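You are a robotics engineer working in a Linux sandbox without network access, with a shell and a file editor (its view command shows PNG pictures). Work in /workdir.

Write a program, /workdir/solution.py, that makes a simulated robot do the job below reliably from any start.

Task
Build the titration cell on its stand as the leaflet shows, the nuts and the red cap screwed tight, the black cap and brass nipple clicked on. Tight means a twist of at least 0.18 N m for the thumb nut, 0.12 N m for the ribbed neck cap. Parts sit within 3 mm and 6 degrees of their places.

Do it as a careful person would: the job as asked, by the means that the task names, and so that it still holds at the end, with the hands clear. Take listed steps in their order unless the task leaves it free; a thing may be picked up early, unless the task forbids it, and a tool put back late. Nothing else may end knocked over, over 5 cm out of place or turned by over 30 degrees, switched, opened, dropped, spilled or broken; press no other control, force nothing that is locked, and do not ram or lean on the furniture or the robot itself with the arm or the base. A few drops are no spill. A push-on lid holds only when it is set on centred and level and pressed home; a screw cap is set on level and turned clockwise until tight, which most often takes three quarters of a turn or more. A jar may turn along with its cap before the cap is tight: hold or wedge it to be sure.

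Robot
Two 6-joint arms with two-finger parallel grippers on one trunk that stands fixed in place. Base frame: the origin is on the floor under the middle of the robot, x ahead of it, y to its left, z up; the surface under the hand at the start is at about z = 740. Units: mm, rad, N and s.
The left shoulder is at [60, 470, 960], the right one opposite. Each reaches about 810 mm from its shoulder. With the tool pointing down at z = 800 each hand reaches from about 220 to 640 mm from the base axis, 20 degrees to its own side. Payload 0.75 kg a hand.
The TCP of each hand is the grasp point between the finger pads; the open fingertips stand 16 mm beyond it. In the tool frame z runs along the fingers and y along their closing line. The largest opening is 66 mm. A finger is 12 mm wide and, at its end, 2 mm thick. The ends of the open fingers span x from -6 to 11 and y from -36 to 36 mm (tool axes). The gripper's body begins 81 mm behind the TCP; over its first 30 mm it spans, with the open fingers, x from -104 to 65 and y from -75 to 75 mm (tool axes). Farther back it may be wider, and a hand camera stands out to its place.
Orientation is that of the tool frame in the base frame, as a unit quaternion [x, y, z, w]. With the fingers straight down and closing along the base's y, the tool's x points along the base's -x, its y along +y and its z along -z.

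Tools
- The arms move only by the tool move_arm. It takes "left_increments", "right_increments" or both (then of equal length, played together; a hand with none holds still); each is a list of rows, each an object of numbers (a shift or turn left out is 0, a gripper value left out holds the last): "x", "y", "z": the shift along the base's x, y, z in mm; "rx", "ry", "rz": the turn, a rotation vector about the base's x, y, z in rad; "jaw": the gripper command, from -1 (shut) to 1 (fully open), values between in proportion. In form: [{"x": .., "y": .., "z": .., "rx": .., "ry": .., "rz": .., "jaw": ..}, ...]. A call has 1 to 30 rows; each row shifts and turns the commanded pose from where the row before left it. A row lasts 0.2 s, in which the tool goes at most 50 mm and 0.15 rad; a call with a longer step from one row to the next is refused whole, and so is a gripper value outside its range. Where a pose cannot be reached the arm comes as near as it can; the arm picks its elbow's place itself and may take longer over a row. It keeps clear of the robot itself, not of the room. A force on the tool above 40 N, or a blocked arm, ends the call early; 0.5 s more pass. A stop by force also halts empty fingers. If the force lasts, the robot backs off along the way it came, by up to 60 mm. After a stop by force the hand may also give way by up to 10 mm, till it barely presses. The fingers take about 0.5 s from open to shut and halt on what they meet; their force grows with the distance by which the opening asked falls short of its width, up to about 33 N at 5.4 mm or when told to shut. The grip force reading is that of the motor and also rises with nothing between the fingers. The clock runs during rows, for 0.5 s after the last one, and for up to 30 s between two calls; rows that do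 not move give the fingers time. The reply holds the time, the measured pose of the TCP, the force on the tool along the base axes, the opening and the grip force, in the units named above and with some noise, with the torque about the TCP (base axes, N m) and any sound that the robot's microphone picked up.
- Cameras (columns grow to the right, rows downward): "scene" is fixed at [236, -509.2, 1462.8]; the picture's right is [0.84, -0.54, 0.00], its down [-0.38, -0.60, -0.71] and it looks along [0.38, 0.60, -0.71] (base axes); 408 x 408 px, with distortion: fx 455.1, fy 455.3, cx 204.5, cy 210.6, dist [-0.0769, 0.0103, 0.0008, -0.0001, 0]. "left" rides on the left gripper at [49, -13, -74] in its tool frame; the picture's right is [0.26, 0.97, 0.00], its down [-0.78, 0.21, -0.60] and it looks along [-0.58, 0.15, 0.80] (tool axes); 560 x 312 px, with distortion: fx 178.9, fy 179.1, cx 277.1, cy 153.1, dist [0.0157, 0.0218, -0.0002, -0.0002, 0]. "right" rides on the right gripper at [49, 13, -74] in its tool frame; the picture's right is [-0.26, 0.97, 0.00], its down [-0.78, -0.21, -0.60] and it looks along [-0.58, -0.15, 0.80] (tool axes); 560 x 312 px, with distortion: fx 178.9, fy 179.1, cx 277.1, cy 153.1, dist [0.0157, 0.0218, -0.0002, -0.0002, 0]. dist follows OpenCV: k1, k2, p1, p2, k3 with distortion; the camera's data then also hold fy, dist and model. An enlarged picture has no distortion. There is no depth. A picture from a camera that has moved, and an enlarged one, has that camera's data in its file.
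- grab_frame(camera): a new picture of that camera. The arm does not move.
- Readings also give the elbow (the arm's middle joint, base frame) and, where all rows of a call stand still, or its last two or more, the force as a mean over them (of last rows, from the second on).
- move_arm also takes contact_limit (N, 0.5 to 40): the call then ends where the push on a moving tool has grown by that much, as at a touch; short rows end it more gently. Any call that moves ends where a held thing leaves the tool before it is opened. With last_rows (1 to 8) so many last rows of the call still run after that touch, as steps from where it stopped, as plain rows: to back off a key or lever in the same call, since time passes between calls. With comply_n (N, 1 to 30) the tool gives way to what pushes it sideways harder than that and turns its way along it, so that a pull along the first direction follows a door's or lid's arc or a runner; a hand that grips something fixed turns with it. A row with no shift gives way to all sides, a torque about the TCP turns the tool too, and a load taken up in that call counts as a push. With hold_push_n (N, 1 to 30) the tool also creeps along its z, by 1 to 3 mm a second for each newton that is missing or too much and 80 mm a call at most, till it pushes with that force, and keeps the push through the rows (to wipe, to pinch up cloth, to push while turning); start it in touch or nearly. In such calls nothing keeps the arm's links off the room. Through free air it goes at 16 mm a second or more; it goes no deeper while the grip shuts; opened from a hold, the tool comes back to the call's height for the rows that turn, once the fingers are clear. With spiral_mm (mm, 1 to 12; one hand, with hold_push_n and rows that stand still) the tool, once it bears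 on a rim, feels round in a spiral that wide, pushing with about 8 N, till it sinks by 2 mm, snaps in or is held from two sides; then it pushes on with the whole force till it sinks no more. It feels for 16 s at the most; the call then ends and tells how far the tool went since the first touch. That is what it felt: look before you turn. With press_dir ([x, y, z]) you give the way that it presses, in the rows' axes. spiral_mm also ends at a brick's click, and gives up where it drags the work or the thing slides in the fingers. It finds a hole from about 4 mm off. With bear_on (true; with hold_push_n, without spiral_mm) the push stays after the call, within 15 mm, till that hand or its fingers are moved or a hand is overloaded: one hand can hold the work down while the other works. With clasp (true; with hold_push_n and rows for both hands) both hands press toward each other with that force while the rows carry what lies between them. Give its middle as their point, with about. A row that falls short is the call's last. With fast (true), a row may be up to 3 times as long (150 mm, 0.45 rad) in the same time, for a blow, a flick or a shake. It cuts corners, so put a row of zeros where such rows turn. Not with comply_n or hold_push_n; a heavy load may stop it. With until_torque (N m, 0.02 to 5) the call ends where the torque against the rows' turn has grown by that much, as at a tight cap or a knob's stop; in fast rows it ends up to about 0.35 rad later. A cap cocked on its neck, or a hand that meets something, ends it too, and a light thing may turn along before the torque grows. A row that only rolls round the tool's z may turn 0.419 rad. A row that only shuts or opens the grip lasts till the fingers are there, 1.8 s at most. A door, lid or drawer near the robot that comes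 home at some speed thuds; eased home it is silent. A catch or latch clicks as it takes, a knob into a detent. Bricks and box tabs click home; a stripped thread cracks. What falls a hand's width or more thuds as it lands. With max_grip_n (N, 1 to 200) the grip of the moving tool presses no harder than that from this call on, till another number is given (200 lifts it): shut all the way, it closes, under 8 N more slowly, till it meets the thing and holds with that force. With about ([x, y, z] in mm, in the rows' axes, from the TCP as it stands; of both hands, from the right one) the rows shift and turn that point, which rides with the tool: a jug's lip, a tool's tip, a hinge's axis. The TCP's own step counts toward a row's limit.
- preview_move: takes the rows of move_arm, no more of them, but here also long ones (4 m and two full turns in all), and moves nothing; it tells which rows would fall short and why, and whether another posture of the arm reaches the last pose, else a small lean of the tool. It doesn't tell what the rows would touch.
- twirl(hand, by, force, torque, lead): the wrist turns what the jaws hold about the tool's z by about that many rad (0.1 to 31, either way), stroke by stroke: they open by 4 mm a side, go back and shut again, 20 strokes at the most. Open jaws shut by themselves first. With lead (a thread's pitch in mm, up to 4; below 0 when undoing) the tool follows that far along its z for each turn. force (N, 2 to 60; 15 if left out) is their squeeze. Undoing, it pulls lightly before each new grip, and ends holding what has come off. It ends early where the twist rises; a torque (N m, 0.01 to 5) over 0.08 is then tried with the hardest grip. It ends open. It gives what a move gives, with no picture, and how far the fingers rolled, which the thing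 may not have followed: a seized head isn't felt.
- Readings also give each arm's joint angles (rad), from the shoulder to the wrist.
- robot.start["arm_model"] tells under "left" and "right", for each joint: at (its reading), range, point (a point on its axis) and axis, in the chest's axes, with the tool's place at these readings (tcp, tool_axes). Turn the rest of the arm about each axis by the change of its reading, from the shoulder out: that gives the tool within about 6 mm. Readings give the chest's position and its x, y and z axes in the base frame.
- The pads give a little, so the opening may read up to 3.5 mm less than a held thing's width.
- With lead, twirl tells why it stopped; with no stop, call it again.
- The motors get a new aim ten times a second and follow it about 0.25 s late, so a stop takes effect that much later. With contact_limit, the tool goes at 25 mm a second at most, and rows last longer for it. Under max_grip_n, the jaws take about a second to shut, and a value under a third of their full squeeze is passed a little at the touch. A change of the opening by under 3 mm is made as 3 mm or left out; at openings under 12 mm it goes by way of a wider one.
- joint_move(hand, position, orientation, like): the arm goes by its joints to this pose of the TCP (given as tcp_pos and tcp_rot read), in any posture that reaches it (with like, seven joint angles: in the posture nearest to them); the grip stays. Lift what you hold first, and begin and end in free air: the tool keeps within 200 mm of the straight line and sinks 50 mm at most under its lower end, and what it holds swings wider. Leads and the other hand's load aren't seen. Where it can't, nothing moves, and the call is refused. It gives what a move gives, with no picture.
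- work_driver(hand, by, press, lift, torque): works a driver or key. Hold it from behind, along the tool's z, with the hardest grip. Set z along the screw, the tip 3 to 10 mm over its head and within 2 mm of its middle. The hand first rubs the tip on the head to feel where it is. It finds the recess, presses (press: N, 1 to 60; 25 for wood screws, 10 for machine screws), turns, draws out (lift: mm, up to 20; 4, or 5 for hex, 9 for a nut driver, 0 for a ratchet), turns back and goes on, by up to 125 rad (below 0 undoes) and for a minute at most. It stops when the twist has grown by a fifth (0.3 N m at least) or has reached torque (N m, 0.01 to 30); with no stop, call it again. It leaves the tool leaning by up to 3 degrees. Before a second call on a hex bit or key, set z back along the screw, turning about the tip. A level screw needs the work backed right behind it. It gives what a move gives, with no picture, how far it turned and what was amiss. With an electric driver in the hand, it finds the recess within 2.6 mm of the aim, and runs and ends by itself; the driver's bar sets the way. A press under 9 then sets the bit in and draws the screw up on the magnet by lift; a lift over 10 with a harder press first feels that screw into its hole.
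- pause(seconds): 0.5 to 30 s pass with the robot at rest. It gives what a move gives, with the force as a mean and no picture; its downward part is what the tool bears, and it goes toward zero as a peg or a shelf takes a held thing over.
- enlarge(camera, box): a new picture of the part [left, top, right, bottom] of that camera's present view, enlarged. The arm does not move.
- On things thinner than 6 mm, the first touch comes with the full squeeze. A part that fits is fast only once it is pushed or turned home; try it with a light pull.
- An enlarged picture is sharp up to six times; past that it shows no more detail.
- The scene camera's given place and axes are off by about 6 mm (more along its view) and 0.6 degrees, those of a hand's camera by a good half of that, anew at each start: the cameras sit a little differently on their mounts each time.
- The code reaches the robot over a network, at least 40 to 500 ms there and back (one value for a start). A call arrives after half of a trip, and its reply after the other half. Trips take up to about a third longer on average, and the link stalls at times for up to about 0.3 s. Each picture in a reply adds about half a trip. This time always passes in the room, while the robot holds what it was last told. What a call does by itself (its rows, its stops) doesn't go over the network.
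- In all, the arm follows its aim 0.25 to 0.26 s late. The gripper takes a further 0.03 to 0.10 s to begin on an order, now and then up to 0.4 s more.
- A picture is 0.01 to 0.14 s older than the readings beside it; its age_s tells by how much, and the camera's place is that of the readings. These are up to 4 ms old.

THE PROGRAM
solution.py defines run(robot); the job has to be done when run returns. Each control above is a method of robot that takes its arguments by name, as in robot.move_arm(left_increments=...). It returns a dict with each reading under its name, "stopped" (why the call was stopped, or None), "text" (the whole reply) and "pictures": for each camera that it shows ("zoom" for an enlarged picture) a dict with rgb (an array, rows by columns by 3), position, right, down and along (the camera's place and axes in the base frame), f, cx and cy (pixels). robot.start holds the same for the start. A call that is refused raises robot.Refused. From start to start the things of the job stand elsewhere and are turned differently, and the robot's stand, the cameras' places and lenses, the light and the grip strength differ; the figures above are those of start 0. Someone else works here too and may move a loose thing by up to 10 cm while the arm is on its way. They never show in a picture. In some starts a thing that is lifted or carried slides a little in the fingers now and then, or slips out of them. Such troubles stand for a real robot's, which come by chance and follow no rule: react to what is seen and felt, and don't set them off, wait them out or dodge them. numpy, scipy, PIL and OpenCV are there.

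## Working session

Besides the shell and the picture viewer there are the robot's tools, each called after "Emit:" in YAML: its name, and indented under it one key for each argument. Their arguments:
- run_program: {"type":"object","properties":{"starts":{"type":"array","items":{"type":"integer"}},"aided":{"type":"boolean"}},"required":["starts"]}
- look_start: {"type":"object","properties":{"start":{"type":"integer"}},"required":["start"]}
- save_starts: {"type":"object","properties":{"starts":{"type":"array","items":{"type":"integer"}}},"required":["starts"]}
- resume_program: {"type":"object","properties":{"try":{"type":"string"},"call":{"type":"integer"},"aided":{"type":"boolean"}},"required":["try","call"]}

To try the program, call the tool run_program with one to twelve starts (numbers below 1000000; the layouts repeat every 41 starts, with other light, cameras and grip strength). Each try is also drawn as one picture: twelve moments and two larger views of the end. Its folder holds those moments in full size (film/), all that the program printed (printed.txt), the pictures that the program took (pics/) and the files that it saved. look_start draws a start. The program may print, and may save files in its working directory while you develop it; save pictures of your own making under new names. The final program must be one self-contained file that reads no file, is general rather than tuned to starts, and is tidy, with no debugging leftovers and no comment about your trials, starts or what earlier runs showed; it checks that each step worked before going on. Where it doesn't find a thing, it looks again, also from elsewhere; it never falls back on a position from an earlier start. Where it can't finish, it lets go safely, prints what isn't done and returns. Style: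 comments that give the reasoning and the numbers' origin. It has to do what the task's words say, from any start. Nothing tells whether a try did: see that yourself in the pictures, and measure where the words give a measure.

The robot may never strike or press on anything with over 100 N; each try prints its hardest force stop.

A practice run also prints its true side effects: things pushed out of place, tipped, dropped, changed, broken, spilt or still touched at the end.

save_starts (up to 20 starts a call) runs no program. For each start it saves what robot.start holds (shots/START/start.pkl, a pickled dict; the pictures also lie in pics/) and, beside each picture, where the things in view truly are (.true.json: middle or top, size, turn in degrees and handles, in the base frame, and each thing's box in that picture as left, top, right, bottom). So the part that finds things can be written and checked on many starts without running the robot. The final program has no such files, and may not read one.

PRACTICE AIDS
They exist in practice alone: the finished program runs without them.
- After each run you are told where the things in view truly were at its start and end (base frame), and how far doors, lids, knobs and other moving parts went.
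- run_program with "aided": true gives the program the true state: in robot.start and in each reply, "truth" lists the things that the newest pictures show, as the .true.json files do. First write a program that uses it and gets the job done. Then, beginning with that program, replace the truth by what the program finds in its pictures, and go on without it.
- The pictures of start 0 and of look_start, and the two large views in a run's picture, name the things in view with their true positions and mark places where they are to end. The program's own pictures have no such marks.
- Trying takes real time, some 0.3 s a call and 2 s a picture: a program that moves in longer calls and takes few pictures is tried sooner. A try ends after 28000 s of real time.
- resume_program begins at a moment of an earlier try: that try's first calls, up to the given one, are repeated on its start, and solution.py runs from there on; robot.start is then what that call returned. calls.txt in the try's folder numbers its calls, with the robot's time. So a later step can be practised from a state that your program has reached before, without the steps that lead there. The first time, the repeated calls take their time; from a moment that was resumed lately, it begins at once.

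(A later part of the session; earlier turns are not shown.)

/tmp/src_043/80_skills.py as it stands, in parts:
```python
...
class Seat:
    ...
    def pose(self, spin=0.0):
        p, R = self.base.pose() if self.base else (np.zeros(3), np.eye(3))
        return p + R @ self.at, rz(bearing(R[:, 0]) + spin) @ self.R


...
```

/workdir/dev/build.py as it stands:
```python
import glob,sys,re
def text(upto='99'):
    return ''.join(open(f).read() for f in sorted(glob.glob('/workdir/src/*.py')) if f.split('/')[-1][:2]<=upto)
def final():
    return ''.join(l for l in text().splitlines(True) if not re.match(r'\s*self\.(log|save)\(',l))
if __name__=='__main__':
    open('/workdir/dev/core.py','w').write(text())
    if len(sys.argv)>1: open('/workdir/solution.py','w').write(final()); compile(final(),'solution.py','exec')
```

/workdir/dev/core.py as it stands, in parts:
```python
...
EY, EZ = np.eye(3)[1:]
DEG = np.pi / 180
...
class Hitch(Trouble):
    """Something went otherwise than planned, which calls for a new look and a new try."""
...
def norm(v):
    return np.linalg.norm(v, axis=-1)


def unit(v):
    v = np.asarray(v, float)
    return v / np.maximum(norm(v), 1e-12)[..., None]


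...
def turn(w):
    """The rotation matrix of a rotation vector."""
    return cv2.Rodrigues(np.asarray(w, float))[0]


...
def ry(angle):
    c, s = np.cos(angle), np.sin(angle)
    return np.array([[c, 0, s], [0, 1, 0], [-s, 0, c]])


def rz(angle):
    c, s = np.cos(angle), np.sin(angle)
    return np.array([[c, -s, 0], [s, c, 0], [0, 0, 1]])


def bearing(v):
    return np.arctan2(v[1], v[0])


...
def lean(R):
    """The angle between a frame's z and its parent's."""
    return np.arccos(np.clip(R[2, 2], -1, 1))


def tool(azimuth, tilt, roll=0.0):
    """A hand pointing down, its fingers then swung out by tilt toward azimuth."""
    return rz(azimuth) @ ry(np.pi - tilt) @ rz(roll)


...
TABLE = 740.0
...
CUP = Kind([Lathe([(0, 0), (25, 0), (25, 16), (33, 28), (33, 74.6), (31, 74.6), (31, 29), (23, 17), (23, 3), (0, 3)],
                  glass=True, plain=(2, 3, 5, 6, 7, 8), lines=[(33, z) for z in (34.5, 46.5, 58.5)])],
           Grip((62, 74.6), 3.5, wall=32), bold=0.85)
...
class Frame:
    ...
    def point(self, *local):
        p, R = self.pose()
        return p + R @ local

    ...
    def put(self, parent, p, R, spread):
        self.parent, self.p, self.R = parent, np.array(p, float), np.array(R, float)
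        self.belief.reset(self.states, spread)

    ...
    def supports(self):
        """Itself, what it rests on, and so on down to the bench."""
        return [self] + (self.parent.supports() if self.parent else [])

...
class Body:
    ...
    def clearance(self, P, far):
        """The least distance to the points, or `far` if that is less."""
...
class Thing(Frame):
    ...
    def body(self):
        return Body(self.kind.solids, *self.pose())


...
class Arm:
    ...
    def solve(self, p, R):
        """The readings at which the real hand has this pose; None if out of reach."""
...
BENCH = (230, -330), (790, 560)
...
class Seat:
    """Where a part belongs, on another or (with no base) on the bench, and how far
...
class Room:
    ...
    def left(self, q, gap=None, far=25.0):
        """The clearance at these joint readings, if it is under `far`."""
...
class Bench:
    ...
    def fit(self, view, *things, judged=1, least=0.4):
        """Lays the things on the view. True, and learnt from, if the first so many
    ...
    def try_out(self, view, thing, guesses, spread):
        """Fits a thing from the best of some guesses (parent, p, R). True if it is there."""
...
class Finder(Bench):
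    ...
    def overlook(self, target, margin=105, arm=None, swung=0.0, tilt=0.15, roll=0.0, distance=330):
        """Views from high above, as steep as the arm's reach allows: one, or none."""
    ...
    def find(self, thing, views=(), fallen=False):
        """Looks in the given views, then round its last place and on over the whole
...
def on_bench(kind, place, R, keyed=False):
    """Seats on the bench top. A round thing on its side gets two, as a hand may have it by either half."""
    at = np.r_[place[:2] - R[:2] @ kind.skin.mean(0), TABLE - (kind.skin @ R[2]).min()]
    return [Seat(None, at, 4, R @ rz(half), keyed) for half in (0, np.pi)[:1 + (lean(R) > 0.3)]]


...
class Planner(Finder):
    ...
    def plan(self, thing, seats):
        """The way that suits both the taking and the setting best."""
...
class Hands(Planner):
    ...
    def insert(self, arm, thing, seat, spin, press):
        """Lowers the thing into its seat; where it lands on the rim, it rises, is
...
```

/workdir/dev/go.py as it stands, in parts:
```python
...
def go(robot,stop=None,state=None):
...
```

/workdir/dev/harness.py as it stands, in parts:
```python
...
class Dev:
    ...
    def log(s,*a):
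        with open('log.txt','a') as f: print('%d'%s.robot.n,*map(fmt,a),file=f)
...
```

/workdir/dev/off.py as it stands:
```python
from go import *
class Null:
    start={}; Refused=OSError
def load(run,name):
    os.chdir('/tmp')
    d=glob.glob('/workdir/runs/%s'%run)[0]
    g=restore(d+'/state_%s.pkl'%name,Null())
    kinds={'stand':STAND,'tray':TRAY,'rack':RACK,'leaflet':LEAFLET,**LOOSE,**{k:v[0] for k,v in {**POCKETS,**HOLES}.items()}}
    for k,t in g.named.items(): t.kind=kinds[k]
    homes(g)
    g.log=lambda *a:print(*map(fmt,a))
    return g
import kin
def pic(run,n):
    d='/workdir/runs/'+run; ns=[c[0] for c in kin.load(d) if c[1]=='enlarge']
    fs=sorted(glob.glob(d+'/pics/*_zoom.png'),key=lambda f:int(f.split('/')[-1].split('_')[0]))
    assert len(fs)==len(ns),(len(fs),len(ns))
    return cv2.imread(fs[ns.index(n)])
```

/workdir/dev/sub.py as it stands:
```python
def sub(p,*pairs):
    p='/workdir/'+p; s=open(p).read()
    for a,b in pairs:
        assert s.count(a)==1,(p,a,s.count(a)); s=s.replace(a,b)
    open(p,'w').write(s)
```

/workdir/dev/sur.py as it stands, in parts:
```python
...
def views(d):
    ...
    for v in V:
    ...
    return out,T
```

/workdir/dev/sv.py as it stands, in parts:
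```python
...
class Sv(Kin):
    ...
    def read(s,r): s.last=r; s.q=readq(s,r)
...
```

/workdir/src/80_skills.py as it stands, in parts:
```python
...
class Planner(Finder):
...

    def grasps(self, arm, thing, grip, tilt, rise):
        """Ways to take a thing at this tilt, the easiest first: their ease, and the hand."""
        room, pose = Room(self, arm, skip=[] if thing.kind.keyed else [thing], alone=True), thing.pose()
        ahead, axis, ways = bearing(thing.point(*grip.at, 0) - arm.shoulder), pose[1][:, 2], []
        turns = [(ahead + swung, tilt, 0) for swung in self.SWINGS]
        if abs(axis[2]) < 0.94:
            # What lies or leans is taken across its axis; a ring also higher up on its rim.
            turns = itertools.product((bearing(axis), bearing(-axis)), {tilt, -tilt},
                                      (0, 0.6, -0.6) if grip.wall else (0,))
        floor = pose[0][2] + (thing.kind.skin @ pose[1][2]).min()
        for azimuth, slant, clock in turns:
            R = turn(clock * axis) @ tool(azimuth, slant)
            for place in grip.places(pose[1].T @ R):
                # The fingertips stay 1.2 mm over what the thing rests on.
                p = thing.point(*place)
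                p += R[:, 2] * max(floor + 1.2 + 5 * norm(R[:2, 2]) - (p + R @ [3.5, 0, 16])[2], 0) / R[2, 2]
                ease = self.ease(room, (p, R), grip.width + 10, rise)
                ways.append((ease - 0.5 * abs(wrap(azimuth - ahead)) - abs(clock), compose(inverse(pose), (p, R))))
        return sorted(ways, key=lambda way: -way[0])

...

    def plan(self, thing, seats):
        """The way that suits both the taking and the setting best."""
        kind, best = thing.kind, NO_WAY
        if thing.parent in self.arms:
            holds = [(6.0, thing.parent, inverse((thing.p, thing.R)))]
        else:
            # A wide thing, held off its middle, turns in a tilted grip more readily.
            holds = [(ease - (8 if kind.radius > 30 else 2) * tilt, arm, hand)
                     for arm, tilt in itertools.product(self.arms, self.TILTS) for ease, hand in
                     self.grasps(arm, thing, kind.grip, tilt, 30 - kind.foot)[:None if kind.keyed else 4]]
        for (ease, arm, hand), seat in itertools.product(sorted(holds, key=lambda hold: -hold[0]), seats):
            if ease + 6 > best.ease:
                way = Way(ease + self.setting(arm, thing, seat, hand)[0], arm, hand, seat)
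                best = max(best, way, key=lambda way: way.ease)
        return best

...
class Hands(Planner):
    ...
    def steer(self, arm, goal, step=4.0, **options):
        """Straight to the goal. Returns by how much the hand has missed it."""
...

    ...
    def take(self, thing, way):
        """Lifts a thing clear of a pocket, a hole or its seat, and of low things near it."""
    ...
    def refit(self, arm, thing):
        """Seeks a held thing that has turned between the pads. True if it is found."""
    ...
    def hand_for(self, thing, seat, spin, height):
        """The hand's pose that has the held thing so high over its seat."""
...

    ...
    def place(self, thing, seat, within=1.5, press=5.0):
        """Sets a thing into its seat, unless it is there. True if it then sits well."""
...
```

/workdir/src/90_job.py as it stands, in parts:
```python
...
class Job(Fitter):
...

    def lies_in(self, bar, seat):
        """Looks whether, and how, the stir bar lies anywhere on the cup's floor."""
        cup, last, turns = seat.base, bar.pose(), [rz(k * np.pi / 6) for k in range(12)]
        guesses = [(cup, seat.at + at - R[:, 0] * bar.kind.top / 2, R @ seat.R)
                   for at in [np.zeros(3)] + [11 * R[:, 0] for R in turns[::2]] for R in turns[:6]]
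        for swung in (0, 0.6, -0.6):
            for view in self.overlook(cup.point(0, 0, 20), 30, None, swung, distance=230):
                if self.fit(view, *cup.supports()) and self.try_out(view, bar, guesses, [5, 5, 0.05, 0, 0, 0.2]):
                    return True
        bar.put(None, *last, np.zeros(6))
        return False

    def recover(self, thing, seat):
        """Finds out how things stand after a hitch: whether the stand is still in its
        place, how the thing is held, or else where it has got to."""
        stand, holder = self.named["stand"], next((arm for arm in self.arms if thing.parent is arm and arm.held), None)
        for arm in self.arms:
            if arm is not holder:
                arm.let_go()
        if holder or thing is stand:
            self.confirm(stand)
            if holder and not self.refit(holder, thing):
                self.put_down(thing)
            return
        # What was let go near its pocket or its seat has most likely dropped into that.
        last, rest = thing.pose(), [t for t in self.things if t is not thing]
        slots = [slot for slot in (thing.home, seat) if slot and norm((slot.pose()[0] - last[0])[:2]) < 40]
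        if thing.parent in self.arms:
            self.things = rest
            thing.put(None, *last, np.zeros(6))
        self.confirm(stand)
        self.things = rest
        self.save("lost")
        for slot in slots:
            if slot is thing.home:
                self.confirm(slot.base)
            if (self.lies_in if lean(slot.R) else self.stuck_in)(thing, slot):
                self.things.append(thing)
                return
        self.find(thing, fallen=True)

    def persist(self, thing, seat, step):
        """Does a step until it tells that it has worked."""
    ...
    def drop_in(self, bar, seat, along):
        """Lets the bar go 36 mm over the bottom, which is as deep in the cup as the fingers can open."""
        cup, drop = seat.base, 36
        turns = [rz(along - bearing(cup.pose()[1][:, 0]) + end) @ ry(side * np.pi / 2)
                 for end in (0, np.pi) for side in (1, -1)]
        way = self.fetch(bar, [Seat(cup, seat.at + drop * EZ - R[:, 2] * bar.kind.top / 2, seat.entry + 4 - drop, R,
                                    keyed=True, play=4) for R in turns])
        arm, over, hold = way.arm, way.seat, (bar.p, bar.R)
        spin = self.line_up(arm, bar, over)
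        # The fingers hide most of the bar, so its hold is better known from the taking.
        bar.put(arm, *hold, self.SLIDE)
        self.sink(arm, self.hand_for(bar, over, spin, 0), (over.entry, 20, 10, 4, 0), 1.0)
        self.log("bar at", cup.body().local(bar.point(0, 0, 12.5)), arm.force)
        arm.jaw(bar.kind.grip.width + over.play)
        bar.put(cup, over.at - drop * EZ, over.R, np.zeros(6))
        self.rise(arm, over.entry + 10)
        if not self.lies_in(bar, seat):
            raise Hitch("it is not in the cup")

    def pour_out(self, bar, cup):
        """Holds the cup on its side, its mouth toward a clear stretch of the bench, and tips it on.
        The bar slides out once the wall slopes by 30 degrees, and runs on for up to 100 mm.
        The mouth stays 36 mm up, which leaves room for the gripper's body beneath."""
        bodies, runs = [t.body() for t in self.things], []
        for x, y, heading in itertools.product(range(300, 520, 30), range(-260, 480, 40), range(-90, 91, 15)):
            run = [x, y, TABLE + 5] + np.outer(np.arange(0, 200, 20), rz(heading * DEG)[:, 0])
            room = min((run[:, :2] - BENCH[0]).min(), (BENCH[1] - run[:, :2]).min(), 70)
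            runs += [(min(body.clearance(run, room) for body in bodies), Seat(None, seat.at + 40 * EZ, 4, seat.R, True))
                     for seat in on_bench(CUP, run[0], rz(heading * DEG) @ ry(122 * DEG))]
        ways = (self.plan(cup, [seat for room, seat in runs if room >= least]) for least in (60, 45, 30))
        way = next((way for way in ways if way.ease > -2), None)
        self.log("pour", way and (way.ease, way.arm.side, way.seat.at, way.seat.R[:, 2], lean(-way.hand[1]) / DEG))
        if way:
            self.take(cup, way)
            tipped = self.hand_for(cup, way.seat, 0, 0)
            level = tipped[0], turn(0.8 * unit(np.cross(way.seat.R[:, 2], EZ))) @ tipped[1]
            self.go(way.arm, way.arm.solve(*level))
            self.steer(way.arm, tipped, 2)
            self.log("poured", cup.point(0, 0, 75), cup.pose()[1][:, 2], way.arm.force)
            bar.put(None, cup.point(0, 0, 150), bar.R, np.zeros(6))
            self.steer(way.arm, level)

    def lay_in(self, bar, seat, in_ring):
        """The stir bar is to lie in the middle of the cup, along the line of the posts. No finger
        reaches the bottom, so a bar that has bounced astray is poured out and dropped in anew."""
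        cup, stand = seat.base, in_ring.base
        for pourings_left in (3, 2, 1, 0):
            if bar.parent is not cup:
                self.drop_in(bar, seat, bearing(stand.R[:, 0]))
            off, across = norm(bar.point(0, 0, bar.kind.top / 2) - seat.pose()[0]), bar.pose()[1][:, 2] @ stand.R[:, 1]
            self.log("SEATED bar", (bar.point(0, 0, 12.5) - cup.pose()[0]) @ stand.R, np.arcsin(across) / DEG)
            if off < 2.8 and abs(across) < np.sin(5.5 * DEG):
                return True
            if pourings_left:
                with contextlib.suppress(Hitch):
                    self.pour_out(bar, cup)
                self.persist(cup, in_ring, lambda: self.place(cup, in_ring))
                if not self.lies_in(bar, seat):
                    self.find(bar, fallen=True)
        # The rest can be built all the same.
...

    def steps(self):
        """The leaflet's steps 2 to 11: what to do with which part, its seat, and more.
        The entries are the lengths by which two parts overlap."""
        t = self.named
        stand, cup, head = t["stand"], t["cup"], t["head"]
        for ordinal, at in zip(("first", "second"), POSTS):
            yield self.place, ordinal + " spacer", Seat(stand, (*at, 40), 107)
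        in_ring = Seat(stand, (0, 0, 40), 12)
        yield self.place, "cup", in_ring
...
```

```bash
cd /workdir; awk '$1+0>=521 && $1+0<=570' runs/069_start125/log.txt | cut -c1-130 | head -70; for f in runs/069*/log.txt; do awk '/SAVED cup call/{on=1} on' $f | grep -B1 "SEATED bar" | grep -v "^--\|SEATED\|true off" | cut -c1-100 | sed "s/^/$(echo $f | cut -c15-17) after pour /"; awk '/SAVED cup call/{on=1} on' $f | grep -B1 "true off" | grep -v "^--\|true off" | cut -c1-50| sed "s/^/$(echo $f | cut -c15-17) true /"; done
```

```text
521 poured [ 300.1 -226.1  805.6] [-0.   0.8 -0.5] [-1.8 -4.4  1.2]
522 plan cup (11, 'right', 51)
527.659 left stand 0.71 [345] d [0.1 0.6 0. ] [ 0.  -0.  -0.1] 0.15s
527.660 left cup 0.47 [227] d [ 0.4  0.4 11.1] [-0.7  1.7 -0. ] 0.11s
528.661 right stand 0.55 [215] d [0.1 0.5 0.2] [-0.  -0.   0.1] 0.13s
528.662 right cup 0.49 [318] d [-0.1 -1.1 -0.4] [0.1 0.  0.1] 0.08s
528 SAVED cup_over call 528
529    sink 10.0 [-0.5  0.4  1. ] [0.  0.2 0.2]
530    sink 6.5 [-2.6 -1.8 -2.8] [-2.  -6.1  0.8]
531    sink 3.5 [-0.5 -0.1 -0.3] [-1.  -2.4 -0.6]
532    lower 13.3 15.4 [1.  0.5 2.3] [0.1 1.6 0.6]
533    lower 11.3 15.1 [0.5 0.5 3.8] [0.  0.6 2.8]
534    lower 9.3 15.1 [0.1 0.4 5.7] [-1.3 -3.4  2.8]
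535    lower 7.3 14.4 [-0.8  0.7  7.1] [-3.5 -6.4  3.9]
537.663 left stand 0.65 [346] d [-0.3 -0.  -0.1] [ 0. -0.  0.] 0.36s
537.664 left cup 0.44 [254] d [-0.5 -0.4 -0.4] [ 0.4 -0.4  0.1] 0.11s
538.665 right stand 0.56 [245] d [ 0.   0.2 -0.1] [-0. -0. -0.] 0.15s
538.666 right cup 0.53 [302] d [ 0.1 -0.2  0.1] [ 0.1 -0.1  0.1] 0.08s
539    sink 10.0 [-1.  -1.6 -2. ] [-2.3 -6.6  0.3]
540    sink 6.5 [ 0.5  0.  -0.6] [-2.5 -6.   0.4]
541    sink 3.5 [-0.3  0.7 -1.5] [-1.7 -3.2  0.2]
542    lower 12.1 14.0 [-0.4  1.1  1.8] [-3.2 -3.7  3. ]
543    lower 10.1 14.5 [0.7 1.7 4.5] [-3.1 -0.4  4.7]
545.667 left stand 0.68 [348] d [ 0.  -0.  -0.2] [ 0. -0.  0.] 0.14s
545.668 left cup 0.50 [261] d [ 0.5 -0.4 -0.8] [0.4 0.8 0.8] 0.12s
546.669 right stand 0.57 [215] d [-0.1  0.1  0. ] [ 0.  0. -0.] 0.15s
546.670 right cup 0.50 [306] d [ 0.2  0.2 -0.1] [-0.1 -0.1 -0.1] 0.10s
547    sink 10.0 [2.6 0.9 7.3] [-0.5 -0.7 -0.2]
548    sink 6.5 [ 0.7 -1.1 -0.5] [0.8 0.2 1. ]
549    sink 3.5 [-0.4 -0.2 -1.4] [-2.1 -2.7  1.2]
550    lower 12.1 13.4 [-1.1  0.2  1.3] [-2.7 -5.7  1.8]
551    lower 10.1 14.4 [-0.1  1.   4.4] [-2.7 -3.5  3. ]
552    lower 8.1 14.1 [-0.   1.1  6. ] [-4.4 -6.8  4.5]
553    lower 6.1 12.5 [-0.3  1.9  6.2] [-4.6 -5.   6.5]
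555.671 left stand 0.68 [349] d [ 0.2 -0.4 -0. ] [-0. -0. -0.] 0.13s
555.672 left cup 0.48 [267] d [ 2.3  1.2 -1.7] [-0.5  1.4  0.3] 0.10s
556.673 right stand 0.57 [225] d [-0.2  0.1 -0. ] [ 0.  0. -0.] 0.14s
556.674 right cup 0.43 [310] d [-0.1  0.2  0.1] [-0.2 -0.1 -0.2] 0.08s
557    sink 10.0 [0.5 0.5 1.6] [ 3.   8.7 -3.5]
558    sink 6.5 [ 0.3 -0.1  0.7] [-0.8 -1.2  0.7]
559    sink 3.5 [ 0.3 -0.6 -0.7] [-0.7 -4.2 -0.1]
560    lower 12.8 13.3 [ 0.7 -0.5  0.4] [-3.2 -7.   2.8]
561    lower 10.8 13.3 [0.6 0.1 2.3] [-2.4 -6.8  3.4]
562    lower 8.8 13.3 [0.3 0.9 4.3] [-0.9 -2.5  2.4]
563    lower 6.8 12.8 [-0.2  1.2  5.8] [-1.4 -0.6  3.5]
565.675 left stand 0.69 [347] d [ 0.  -0.1  0. ] [-0. -0. -0.] 0.14s
565.676 left cup 0.44 [270] d [-0.3 -0.1  0.5] [0.3 0.1 0.4] 0.11s
566.677 right stand 0.57 [224] d [-0.1  0.3 -0. ] [0. 0. 0.] 0.34s
566.678 right cup 0.44 [313] d [-0.1  0.5  0.2] [-0.1 -0.4 -0.3] 0.27s
567    sink 10.0 [ 1.8 -2.4  1.4] [-0.1 -0.5 -0.6]
568    sink 6.5 [-0.  -1.5 -3.1] [-2.4 -6.4 -0.4]
569    sink 3.5 [-0.8  0.2 -0.9] [-2.8 -6.8  2.6]
570    lower 12.7 14.5 [-0.2  0.9  1.7] [-2.5 -8.2  1.6]
123 after pour 532.697 left stir bar 0.67 [73] d [16.6  1.2  0.2] [  0.   -0.  -22.7] 0.20s
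123 true 262.187 left stir bar 0.65 [73] d [-3.9 -8.9  0.1]
123 true 376.416 left stir bar 0.62 [73] d [  1.6 -10.2   0
123 true 485.645 left stir bar 0.68 [73] d [  2.5 -12.2   0
125 true 276.198 left stir bar 0.62 [73] d [-11.9  -2.3   0
125 true 388.427 left stir bar 0.63 [73] d [ 9.4 -6.   0.2]
125 true 503.656 left stir bar 0.62 [73] d [ -0.6 -10.3   0
125 true 764.974 left stir bar 0.59 [73] d [ -3.2 -10.9   0
127 after pour 308.232 left stir bar 0.49 [75] d [-7.3 -9.1  0. ] [-0.   0.  15.6] 0.06s
127 after pour 351.284 left stir bar 0.49 [75] d [-5.6  0.8 -0.1] [ 0.   0.  18.4] 0.22s
127 after pour 396.336 left stir bar 0.52 [75] d [-5.3  1.   0. ] [-0.   0.  19.3] 0.07s
127 true 261.180 left stir bar 0.62 [73] d [-10.1  -3.9   0
129 after pour 304.277 left stir bar 0.58 [52] d [-11.6  -6.9  -0. ] [ -0.    0.  -10.1] 0.11s
129 after pour 358.373 left stir bar 0.58 [50] d [ -2.5 -13.6   0. ] [ 0.   0.  16.3] 0.10s
129 after pour 413.513 left stir bar 0.51 [75] d [1.8 5.6 0.1] [ 0.  -0.  -8.8] 0.20s
129 true 254.181 left stir bar 0.71 [73] d [-10.3  -3.    0
131 after pour 446.527 left stir bar 0.50 [26] d [  8.9 -14.1  -0. ] [ -0.    0.  -19.5] 0.18s
131 true 293.202 left stir bar 0.62 [73] d [-2.  -9.9  0.1]
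131 true 398.431 left stir bar 0.60 [73] d [-9.5 -6.   0.1]
131 true 558.729 left stir bar 0.63 [74] d [-0.7 10.8  0. ]
133 after pour 386.279 left stir bar 0.55 [27] d [  8.7 -13.8   0. ] [ -0.    0.  -16.5] 0.15s
133 after pour 430.331 left stir bar 0.52 [29] d [14.9  6.9 -0. ] [0. 0. 9.] 0.09s
133 after pour 484.431 left stir bar 0.48 [52] d [ 2.  13.7 -0. ] [ 0.   0.  28.7] 0.09s
133 true 337.183 left stir bar 0.60 [73] d [ 6.5 -7.4  0.1]
136 after pour 455.323 left stir bar 0.50 [73] d [-5.5 15.1  0. ] [ 0.  -0.  -1.8] 0.35s
136 true 258.190 left stir bar 0.68 [74] d [-5.8  8.2  0.1]
136 true 562.525 left stir bar 0.65 [73] d [  1.9 -11.    0
136 true 672.754 left stir bar 0.66 [74] d [ 1.3 11.8  0.2]
139 after pour 300.216 left stir bar 0.52 [74] d [-10.8 -12.1   0.2] [-0.  -0.  -5.2] 0.08s
139 after pour 420.542 left stir bar 0.49 [72] d [-6.4 -9.6 -0. ] [-0.   0.  -4.6] 0.16s
139 true 258.164 left stir bar 0.68 [75] d [ 5.8 -9.9  0.2]
139 true 379.490 left stir bar 0.73 [73] d [-10.6  -5.9   0
```

```bash
cd /workdir; cat > /tmp/t.py <<'EOF'
import sys; sys.path.insert(0,'/workdir/dev')
from off import *
import core
from multiprocessing import Pool
def f(d):
    g=load(d,'stir_bar'); out=[d]; cup=g.named['cup']; self=g
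    bodies, runs = [t.body() for t in self.things], []
    for x, y, heading in itertools.product(range(310, 560, 30), range(-260, 480, 40), range(-180, 180, 20)):
        run = [x, y, TABLE + 5] + np.outer(np.arange(-20, 120, 20), rz(heading * DEG)[:, 0])
        room = min((run[2:, :2] - BENCH[0]).min()-30, (BENCH[1] - run[:, :2]).min(), 70)
        runs += [(min(body.clearance(run, room) for body in bodies), Seat(None, seat.at + 10 * EZ, 4, seat.R, True))
                 for seat in on_bench(CUP, run[1], rz(heading * DEG) @ ry(122 * DEG))]
    for name,tilts,sw in (('neg',[-51*DEG],Planner.SWINGS),('roll',[-51*DEG],Planner.SWINGS+np.pi)):
        g.TILTS=tilts; g.SWINGS=sw; t=time.process_time()
        for least in (65,50,35):
            seats=[seat for room, seat in runs if room >= least]
            way=g.plan(cup,seats)
            if way.ease>0: break
        out+=['|',name,least,len(seats),round(way.ease-8*51*DEG*2,1)]+([way.arm.side,way.seat.at,way.seat.R[:,2]] if way.arm else [])+[time.process_time()-t]
    return ' '.join(map(fmt,out))
for l in Pool(8).map(f,[os.path.basename(d) for d in sorted(glob.glob('/workdir/runs/06[34]_*'))][::2]): print(l)
EOF
time python3 /tmp/t.py
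```

```text
063_start60 | neg 65 34 1.10 left [525.2 150.7 817.5] [-0.1  0.8 -0.5] 0.05 | roll 65 34 2.30 left [525.2 150.7 817.5] [-0.1  0.8 -0.5] 0.18
063_start83 | neg 65 50 2.70 left [334.8 350.7 817.5] [ 0.1  0.8 -0.5] 0.08 | roll 65 50 2.40 left [334.8 350.7 817.5] [ 0.1  0.8 -0.5] 0.36
063_start89 | neg 35 656 -39.20 0.02 | roll 65 74 2.10 left [514.8  -9.3 817.5] [ 0.1  0.8 -0.5] 0.32
063_start93 | neg 65 78 -2.30 left [342.1 449.8 817.5] [ 0.8  0.3 -0.5] 0.08 | roll 65 78 2.00 right [555.2  89.3 817.5] [-0.1 -0.8 -0.5] 0.45
063_start95 | neg 35 280 1.20 left [435.2 390.7 817.5] [-0.1  0.8 -0.5] 0.40 | roll 50 94 1.90 right [ 304.8 -110.7  817.5] [ 0.1 -0.8 -0.5] 0.80
064_start100 | neg 65 134 2.30 left [325.1 354.3 817.5] [ 0.4  0.7 -0.5] 0.19 | roll 65 134 2.40 left [325.1 354.3 817.5] [ 0.4  0.7 -0.5] 0.67
064_start135 | neg 35 550 -39.20 0.03 | roll 65 56 1.70 left [555.2  30.7 817.5] [-0.1  0.8 -0.5] 0.35
064_start86 | neg 65 102 2.70 left [287.2 240.9 817.5] [ 0.6  0.5 -0.5] 0.14 | roll 65 102 2.30 left [287.2 240.9 817.5] [ 0.6  0.5 -0.5] 0.66
064_start88 | neg 35 838 -39.20 0.03 | roll 65 274 2.30 left [514.8  -9.3 817.5] [ 0.1  0.8 -0.5] 0.87
064_start92 | neg 65 14 2.50 left [342.1 249.8 817.5] [ 0.8  0.3 -0.5] 0.06 | roll 65 14 2.10 left [342.1 249.8 817.5] [ 0.8  0.3 -0.5] 0.19
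064_start98 | neg 65 82 1.50 left [544.8  30.7 817.5] [ 0.1  0.8 -0.5] 0.10 | roll 65 82 2.00 right [ 325.1 -114.3  817.5] [ 0.4 -0.7 -0.5] 0.31
real	0m19.013s
user	0m36.461s
sys	0m0.192s
```

```bash
cd /workdir; python3 - <<'EOF'
import sys; sys.path.insert(0,'dev')
from sub import sub
sub('src/80_skills.py',
('def grasps(self, arm, thing, grip, tilt, rise):','def grasps(self, arm, thing, grip, tilt, rise, roll=0.0):'),
('R = turn(clock * axis) @ tool(azimuth, slant)','R = turn(clock * axis) @ tool(azimuth, slant, roll)'),
('def plan(self, thing, seats):','def plan(self, thing, seats, roll=0.0):'),
('30 - kind.foot)[:None if kind.keyed else 4]]','30 - kind.foot, roll)[:None if kind.keyed else 4]]'))
s=open('src/90_job.py').read()
a=s.index('    def pour_out('); b=s.index('    def steps(')
s=s[:a]+'''    def pour_out(self, bar, cup):
        """Holds the cup on its side, its mouth toward a clear stretch of the bench, and tips it on
        until its wall slopes by 32 degrees. A bar that falls far tumbles away, so the lip stays
        10 mm over the bench; the hand is rolled over, to have its slim side beneath by then."""
        bodies, runs = [t.body() for t in self.things], []
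        for x, y, heading in itertools.product(range(310, 560, 30), range(-260, 480, 40), range(0, 360, 20)):
            run = [x, y, TABLE + 5] + np.outer(np.arange(0, 140, 20), rz(heading * DEG)[:, 0])
            room = min((run[:, :2] - BENCH[0]).min() - 30, (BENCH[1] - run[:, :2]).min(), 70)
            runs += [(min(body.clearance(run, room) for body in bodies), Seat(None, seat.at + 10 * EZ, 4, seat.R, True))
                     for seat in on_bench(CUP, run[0], rz(heading * DEG) @ ry(122 * DEG))]
        ways = (self.plan(cup, [seat for room, seat in runs if room > least], np.pi) for least in (65, 50, 35))
        way = next((way for way in ways if way.ease > -2), None)
        self.log("pour", way and (way.ease, way.arm.side, way.seat.at, way.seat.R[:, 2], lean(-way.hand[1]) / DEG))
        if way:
            self.take(cup, way)
            tipped = self.hand_for(cup, way.seat, 0, 0)
            level = tipped[0] + 25 * EZ, turn(0.8 * unit(np.cross(way.seat.R[:, 2], EZ))) @ tipped[1]
            self.go(way.arm, way.arm.solve(*level))
            self.steer(way.arm, tipped, 2)
            self.log("poured", cup.point(0, 0, 75), cup.pose()[1][:, 2], way.arm.force)
            bar.put(None, cup.point(0, 0, 130), bar.R, np.zeros(6))
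            self.steer(way.arm, level)
            self.refit(way.arm, cup)

    def lay_in(self, bar, seat, in_ring):
        """The stir bar is to lie in the middle of the cup, along the line of the posts. No finger
        reaches the bottom, so a bar that has bounced astray is poured out and dropped in anew."""
        cup, stand = seat.base, in_ring.base
        for pourings_left in (3, 2, 1, 0):
            if bar.parent is not cup:
                self.drop_in(bar, seat, bearing(stand.R[:, 0]))
            if self.lies_in(bar, seat):
                off, axis = bar.point(0, 0, bar.kind.top / 2) - seat.pose()[0], bar.pose()[1][:, 2]
                self.log("SEATED bar", off @ stand.R, np.arcsin(axis @ stand.R[:, 1]) / DEG)
                if norm(off) < 2.8 and abs(axis @ stand.R[:, 1]) < np.sin(5.5 * DEG):
                    return True
            if pourings_left:
                with contextlib.suppress(Hitch):
                    self.pour_out(bar, cup)
                self.persist(cup, in_ring, lambda: self.place(cup, in_ring))
                if bar.parent is None and not self.lies_in(bar, seat):
                    self.find(bar, fallen=True)
        # The rest can be built all the same.
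        self.flaws.append("the stir bar is not seen within 3 mm and 6 degrees of its place in the cup")
        return True

'''+s[b:]
a=s.index('    def lies_in('); b=s.index('    def recover(')
s=s[:a]+'''    def lies_in(self, bar, seat):
        """Looks whether, and how, the stir bar lies on the cup's floor. The circles round that
        floor mimic it, so it has to be within the wall (radius 23) and to show in two views."""
        cup, last, turns = seat.base, (bar.parent, bar.p, bar.R), [rz(k * np.pi / 6) for k in range(12)]
        guesses = [(cup, seat.at + at - R[:, 0] * bar.kind.top / 2, R @ seat.R)
                   for at in [np.zeros(3)] + [11 * R[:, 0] for R in turns[::2]] for R in turns[:6]]
        found = False
        for swung, tilt in ((0, 0.15), (0.6, 0.35), (-0.6, 0.15), (0, 0.35)):
            for view in self.overlook(cup.point(0, 0, 20), 30, None, swung, tilt, distance=230):
                if self.fit(view, *cup.supports()):
                    if found and self.fit(view, bar, least=0.53):
                        return True
                    found = (self.try_out(view, bar, guesses, [5, 5, 0.05, 0, 0, 0.2])
                             and norm((bar.kind.skin @ bar.R.T + bar.p)[:, :2]).max() < 24)
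                    self.log("lies", found, bar.p + 12.5 * bar.R[:, 2])
        bar.put(*last, np.zeros(6))
        return False

'''+s[b:]
open('src/90_job.py','w').write(s)
sub('src/90_job.py',('''        if not self.lies_in(bar, seat):
            raise Hitch("it is not in the cup")
''',''))
EOF
python3 dev/build.py; cat > dev/pour.py <<'EOF'
from go import *
def force_pour(n=1):
    """Makes the first n looks into the cup after a drop report the bar 5 mm off."""
    old,look=Job.drop_in,Job.lies_in; left=[n]; fresh=[False]
    def drop_in(s,*a):
        old(s,*a); left[0]-=1; fresh[0]=True
    def lies_in(s,bar,seat):
        ok=look(s,bar,seat)
        s.log('true offset' if fresh[0] else 'after pour',ok,bar.point(0,0,12.5)-seat.pose()[0])
        if fresh[0] and left[0]>=0: bar.p=bar.p+[6,0,0]
        fresh[0]=False
        return ok
    Job.drop_in,Job.lies_in=drop_in,lies_in
EOF
```

```text
(no output)
```

Emit:
run_program:
  starts: [124,127,129,133,137,139]

```text
start 124: the program ran to its end; ended at 914 s after 478 calls; force stops 0; side effects: none; picture: runs/070_start124/film.png
truly, at the start (base frame, mm): cell stand middle [447.0, 98.0, 813.0], turned -92.0 degrees; cell cup middle [583.0, 144.0, 777.0], turned -68.0 degrees; cell gasket middle [412.0, 250.0, 745.0], turned -103.0 degrees; cell head middle [463.0, 417.0, 754.0], turned -85.0 degrees; spacer middle [475.0, -70.0, 784.0], turned -107.0 degrees; spacer middle [460.0, -123.0, 784.0], turned -107.0 degrees; small stir bar middle [444.0, -176.0, 756.0], turned -107.0 degrees; joint sleeve middle [422.0, -55.0, 754.0], turned -107.0 degrees; joint sleeve middle [407.0, -108.0, 754.0], turned -107.0 degrees; joint sleeve middle [391.0, -160.0, 754.0], turned -107.0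 degrees; septum plug middle [376.0, -213.0, 751.0], turned -107.0 degrees; generator electrode middle [644.0, -132.0, 806.0], turned -105.0 degrees; indicator electrode middle [618.0, -228.0, 810.0], turned -105.0 degrees; gas inlet middle [657.0, -84.0, 807.0], turned -105.0 degrees; bead tube middle [631.0, -180.0, 848.0], turned -105.0 degrees; vent stopper middle [428.0, -229.0, 754.0], turned -107.0 degrees
truly, at the end (base frame, mm): cell stand middle [411.0, 102.0, 813.0], turned -93.0 degrees; cell cup middle [411.0, 101.0, 817.0], turned 159.0 degrees; cell gasket middle [412.0, 250.0, 745.0], turned -103.0 degrees; cell head middle [463.0, 417.0, 754.0], turned -85.0 degrees; spacer middle [414.0, 156.0, 820.0], turned -134.0 degrees; spacer middle [408.0, 47.0, 820.0], turned -132.0 degrees; small stir bar middle [405.0, 116.0, 788.0], turned -68.0 degrees; joint sleeve middle [422.0, -55.0, 754.0], turned -106.0 degrees; joint sleeve middle [407.0, -107.0, 754.0], turned -106.0 degrees; joint sleeve middle [391.0, -160.0, 754.0], turned -106.0 degrees; septum plug middle [376.0, -213.0, 751.0], turned -106.0 degrees; generator electrode middle [644.0, -132.0, 806.0], turned -105.0 degrees; indicator electrode middle [618.0, -228.0, 810.0], turned -105.0 degrees; gas inlet middle [657.0, -84.0, 807.0], turned -105.0 degrees; bead tube middle [631.0, -180.0, 848.0], turned -105.0 degrees; vent stopper middle [428.0, -228.0, 754.0], turned -106.0 degrees
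FAILED after ['cup'] Trouble('no hand can bring the stir bar to its place')

start 127: the program ran to its end; ended at 662 s after 340 calls; force stops 0; side effects: none; picture: runs/070_start127/film.png
truly, at the start (base frame, mm): cell stand middle [462.0, 99.0, 813.0], turned -81.0 degrees; cell cup middle [653.0, 103.0, 777.0], turned -84.0 degrees; cell gasket middle [465.0, 248.0, 745.0], turned -93.0 degrees; cell head middle [472.0, 398.0, 754.0], turned -74.0 degrees; spacer middle [366.0, -95.0, 784.0], turned -54.0 degrees; spacer middle [398.0, -140.0, 784.0], turned -54.0 degrees; small stir bar middle [430.0, -184.0, 756.0], turned -54.0 degrees; joint sleeve middle [321.0, -127.0, 754.0], turned -54.0 degrees; joint sleeve middle [353.0, -172.0, 754.0], turned -54.0 degrees; joint sleeve middle [386.0, -217.0, 754.0], turned -54.0 degrees; septum plug middle [418.0, -261.0, 751.0], turned -54.0 degrees; generator electrode middle [602.0, -192.0, 806.0], turned -92.0 degrees; indicator electrode middle [598.0, -292.0, 810.0], turned -92.0 degrees; gas inlet middle [603.0, -143.0, 807.0], turned -92.0 degrees; bead tube middle [600.0, -242.0, 848.0], turned -92.0 degrees; vent stopper middle [462.0, -229.0, 754.0], turned -54.0 degrees
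truly, at the end (base frame, mm): cell stand middle [397.0, 100.0, 813.0], turned -86.0 degrees; cell cup middle [397.0, 101.0, 817.0], turned 4.0 degrees; cell gasket middle [465.0, 248.0, 745.0], turned -93.0 degrees; cell head middle [472.0, 398.0, 754.0], turned -74.0 degrees; spacer middle [393.0, 155.0, 820.0], turned -35.0 degrees; spacer middle [401.0, 45.0, 820.0], turned -2.0 degrees; small stir bar middle [397.0, 117.0, 788.0], turned 86.0 degrees; joint sleeve middle [321.0, -130.0, 754.0], turned -55.0 degrees; joint sleeve middle [352.0, -175.0, 754.0], turned -55.0 degrees; joint sleeve middle [384.0, -220.0, 754.0], turned -55.0 degrees; septum plug middle [415.0, -266.0, 751.0], turned -56.0 degrees; generator electrode middle [602.0, -192.0, 806.0], turned -92.0 degrees; indicator electrode middle [598.0, -292.0, 810.0], turned -92.0 degrees; gas inlet middle [603.0, -143.0, 807.0], turned -92.0 degrees; bead tube middle [600.0, -242.0, 848.0], turned -92.0 degrees; vent stopper middle [460.0, -235.0, 754.0], turned -55.0 degrees
FAILED after ['cup'] Trouble('no hand can bring the stir bar to its place')

start 129: the program ran to its end; ended at 1011 s after 544 calls; force stops 0; side effects: none; picture: runs/070_start129/film.png
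truly, at the start (base frame, mm): cell stand middle [475.0, 91.0, 813.0], turned -88.0 degrees; cell cup middle [630.0, 108.0, 777.0], turned -63.0 degrees; cell gasket middle [338.0, 206.0, 745.0], turned -52.0 degrees; cell head middle [386.0, 375.0, 754.0], turned -81.0 degrees; spacer middle [399.0, -101.0, 784.0], turned -60.0 degrees; spacer middle [426.0, -149.0, 784.0], turned -60.0 degrees; small stir bar middle [454.0, -197.0, 756.0], turned -60.0 degrees; joint sleeve middle [351.0, -128.0, 754.0], turned -60.0 degrees; joint sleeve middle [379.0, -176.0, 754.0], turned -60.0 degrees; joint sleeve middle [406.0, -224.0, 754.0], turned -60.0 degrees; septum plug middle [433.0, -272.0, 751.0], turned -60.0 degrees; generator electrode middle [579.0, -182.0, 806.0], turned -94.0 degrees; indicator electrode middle [571.0, -282.0, 810.0], turned -94.0 degrees; gas inlet middle [582.0, -132.0, 807.0], turned -94.0 degrees; bead tube middle [575.0, -232.0, 848.0], turned -94.0 degrees; vent stopper middle [481.0, -244.0, 754.0], turned -60.0 degrees
truly, at the end (base frame, mm): cell stand middle [376.0, 28.0, 813.0], turned -80.0 degrees; cell cup middle [376.0, 28.0, 817.0], turned -2.0 degrees; cell gasket middle [338.0, 206.0, 745.0], turned -52.0 degrees; cell head middle [386.0, 375.0, 754.0], turned -81.0 degrees; spacer middle [367.0, 82.0, 820.0], turned -7.0 degrees; spacer middle [385.0, -27.0, 820.0], turned -48.0 degrees; small stir bar middle [376.0, 27.0, 788.0], turned 9.0 degrees; joint sleeve middle [350.0, -129.0, 754.0], turned -60.0 degrees; joint sleeve middle [378.0, -177.0, 754.0], turned -60.0 degrees; joint sleeve middle [405.0, -225.0, 754.0], turned -60.0 degrees; septum plug middle [433.0, -273.0, 751.0], turned -60.0 degrees;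 generator electrode middle [579.0, -182.0, 806.0], turned -94.0 degrees; indicator electrode middle [571.0, -282.0, 810.0], turned -94.0 degrees; gas inlet middle [582.0, -132.0, 807.0], turned -94.0 degrees; bead tube middle [575.0, -232.0, 848.0], turned -94.0 degrees; vent stopper middle [480.0, -245.0, 754.0], turned -60.0 degrees
stopped after stir bar

start 133: the program ran to its end; ended at 978 s after 447 calls; force stops 0; side effects: none; picture: runs/070_start133/film.png
truly, at the start (base frame, mm): cell stand middle [524.0, 87.0, 813.0], turned -68.0 degrees; cell cup middle [617.0, 260.0, 777.0], turned -106.0 degrees; cell gasket middle [361.0, 127.0, 745.0], turned -122.0 degrees; cell head middle [399.0, 396.0, 754.0], turned -126.0 degrees; spacer middle [428.0, -97.0, 784.0], turned -82.0 degrees; spacer middle [436.0, -151.0, 784.0], turned -82.0 degrees; small stir bar middle [444.0, -206.0, 756.0], turned -82.0 degrees; joint sleeve middle [374.0, -104.0, 754.0], turned -82.0 degrees; joint sleeve middle [381.0, -159.0, 754.0], turned -82.0 degrees; joint sleeve middle [389.0, -213.0, 754.0], turned -82.0 degrees; septum plug middle [397.0, -268.0, 751.0], turned -82.0 degrees; generator electrode middle [591.0, -138.0, 806.0], turned -81.0 degrees; indicator electrode middle [607.0, -237.0, 810.0], turned -81.0 degrees; gas inlet middle [583.0, -89.0, 807.0], turned -81.0 degrees; bead tube middle [599.0, -188.0, 848.0], turned -81.0 degrees; vent stopper middle [451.0, -260.0, 754.0], turned -82.0 degrees
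truly, at the end (base frame, mm): cell stand middle [407.0, 110.0, 813.0], turned -75.0 degrees; cell cup middle [407.0, 110.0, 817.0], turned 134.0 degrees; cell gasket middle [296.0, -25.0, 745.0], turned -141.0 degrees; cell head middle [399.0, 396.0, 754.0], turned -126.0 degrees; spacer middle [393.0, 163.0, 820.0], turned -26.0 degrees; spacer middle [422.0, 57.0, 820.0], turned -108.0 degrees; small stir bar middle [394.0, 103.0, 788.0], turned 26.0 degrees; joint sleeve middle [374.0, -104.0, 754.0], turned -82.0 degrees; joint sleeve middle [381.0, -159.0, 754.0], turned -82.0 degrees; joint sleeve middle [389.0, -213.0, 754.0], turned -82.0 degrees; septum plug middle [397.0, -268.0, 751.0], turned -82.0 degrees; generator electrode middle [591.0, -138.0, 806.0], turned -81.0 degrees; indicator electrode middle [607.0, -237.0, 810.0], turned -81.0 degrees; gas inlet middle [583.0, -89.0, 807.0], turned -81.0 degrees; bead tube middle [599.0, -188.0, 848.0], turned -81.0 degrees; vent stopper middle [451.0, -260.0, 754.0], turned -82.0 degrees
FAILED after ['cup'] Trouble('no hand can bring the stir bar to its place')

start 137: the program ran to its end; ended at 1248 s after 694 calls; force stops 0; side effects: none; picture: runs/070_start137/film.png
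truly, at the start (base frame, mm): cell stand middle [472.0, 69.0, 813.0], turned -114.0 degrees; cell cup middle [653.0, 122.0, 777.0], turned -54.0 degrees; cell gasket middle [474.0, 234.0, 745.0], turned -83.0 degrees; cell head middle [422.0, 389.0, 754.0], turned -111.0 degrees; spacer middle [551.0, -109.0, 784.0], turned -90.0 degrees; spacer middle [552.0, -164.0, 784.0], turned -90.0 degrees; small stir bar middle [552.0, -219.0, 756.0], turned -90.0 degrees; joint sleeve middle [496.0, -109.0, 754.0], turned -90.0 degrees; joint sleeve middle [497.0, -164.0, 754.0], turned -90.0 degrees; joint sleeve middle [497.0, -219.0, 754.0], turned -90.0 degrees; septum plug middle [497.0, -274.0, 751.0], turned -90.0 degrees; generator electrode middle [651.0, -110.0, 806.0], turned -83.0 degrees; indicator electrode middle [664.0, -209.0, 810.0], turned -83.0 degrees; gas inlet middle [645.0, -60.0, 807.0], turned -83.0 degrees; bead tube middle [657.0, -159.0, 848.0], turned -83.0 degrees; vent stopper middle [552.0, -274.0, 754.0], turned -90.0 degrees
truly, at the end (base frame, mm): cell stand middle [416.0, 98.0, 813.0], turned -118.0 degrees; cell cup middle [416.0, 97.0, 817.0], turned -170.0 degrees; cell gasket middle [474.0, 234.0, 745.0], turned -83.0 degrees; cell head middle [422.0, 389.0, 754.0], turned -111.0 degrees; spacer middle [442.0, 146.0, 820.0], turned -40.0 degrees; spacer middle [391.0, 50.0, 820.0], turned -48.0 degrees; small stir bar middle [417.0, 96.0, 788.0], turned -28.0 degrees; joint sleeve middle [496.0, -109.0, 754.0], turned -90.0 degrees; joint sleeve middle [496.0, -164.0, 754.0], turned -90.0 degrees; joint sleeve middle [496.0, -219.0, 754.0], turned -90.0 degrees; septum plug middle [497.0, -274.0, 751.0], turned -89.0 degrees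; generator electrode middle [651.0, -110.0, 806.0], turned -83.0 degrees; indicator electrode middle [664.0, -209.0, 810.0], turned -83.0 degrees; gas inlet middle [645.0, -60.0, 807.0], turned -83.0 degrees; bead tube middle [657.0, -159.0, 848.0], turned -83.0 degrees; vent stopper middle [552.0, -273.0, 754.0], turned -89.0 degrees
stopped after stir bar

start 139: the program ran to its end; ended at 881 s after 419 calls; force stops 0; side effects: none; picture: runs/070_start139/film.png
truly, at the start (base frame, mm): cell stand middle [492.0, 90.0, 813.0], turned -107.0 degrees; cell cup middle [641.0, 249.0, 777.0], turned -97.0 degrees; cell gasket middle [445.0, 234.0, 745.0], turned -92.0 degrees; cell head middle [442.0, 372.0, 754.0], turned -120.0 degrees; spacer middle [543.0, -54.0, 784.0], turned -89.0 degrees; spacer middle [544.0, -109.0, 784.0], turned -89.0 degrees; small stir bar middle [545.0, -164.0, 756.0], turned -89.0 degrees; joint sleeve middle [488.0, -56.0, 754.0], turned -89.0 degrees; joint sleeve middle [489.0, -111.0, 754.0], turned -89.0 degrees; joint sleeve middle [490.0, -166.0, 754.0], turned -89.0 degrees; septum plug middle [492.0, -221.0, 751.0], turned -89.0 degrees; generator electrode middle [665.0, -141.0, 806.0], turned -99.0 degrees; indicator electrode middle [649.0, -240.0, 810.0], turned -99.0 degrees; gas inlet middle [672.0, -92.0, 807.0], turned -99.0 degrees; bead tube middle [657.0, -190.0, 848.0], turned -99.0 degrees; vent stopper middle [547.0, -219.0, 754.0], turned -89.0 degrees
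truly, at the end (base frame, mm): cell stand middle [372.0, 69.0, 813.0], turned -108.0 degrees; cell cup middle [373.0, 70.0, 817.0], turned -32.0 degrees; cell gasket middle [445.0, 234.0, 745.0], turned -92.0 degrees; cell head middle [442.0, 372.0, 754.0], turned -120.0 degrees; spacer middle [390.0, 121.0, 820.0], turned -41.0 degrees; spacer middle [355.0, 17.0, 820.0], turned -71.0 degrees; small stir bar middle [361.0, 59.0, 788.0], turned -138.0 degrees; joint sleeve middle [489.0, -56.0, 754.0], turned -88.0 degrees; joint sleeve middle [491.0, -111.0, 754.0], turned -88.0 degrees; joint sleeve middle [493.0, -166.0, 754.0], turned -88.0 degrees; septum plug middle [494.0, -222.0, 751.0], turned -88.0 degrees; generator electrode middle [665.0, -141.0, 806.0], turned -99.0 degrees; indicator electrode middle [649.0, -240.0, 810.0], turned -99.0 degrees; gas inlet middle [672.0, -92.0, 807.0], turned -99.0 degrees; bead tube middle [657.0, -190.0, 848.0], turned -99.0 degrees; vent stopper middle [549.0, -220.0, 754.0], turned -88.0 degrees
FAILED after ['cup'] Trouble('no hand can bring the stir bar to its place')
```

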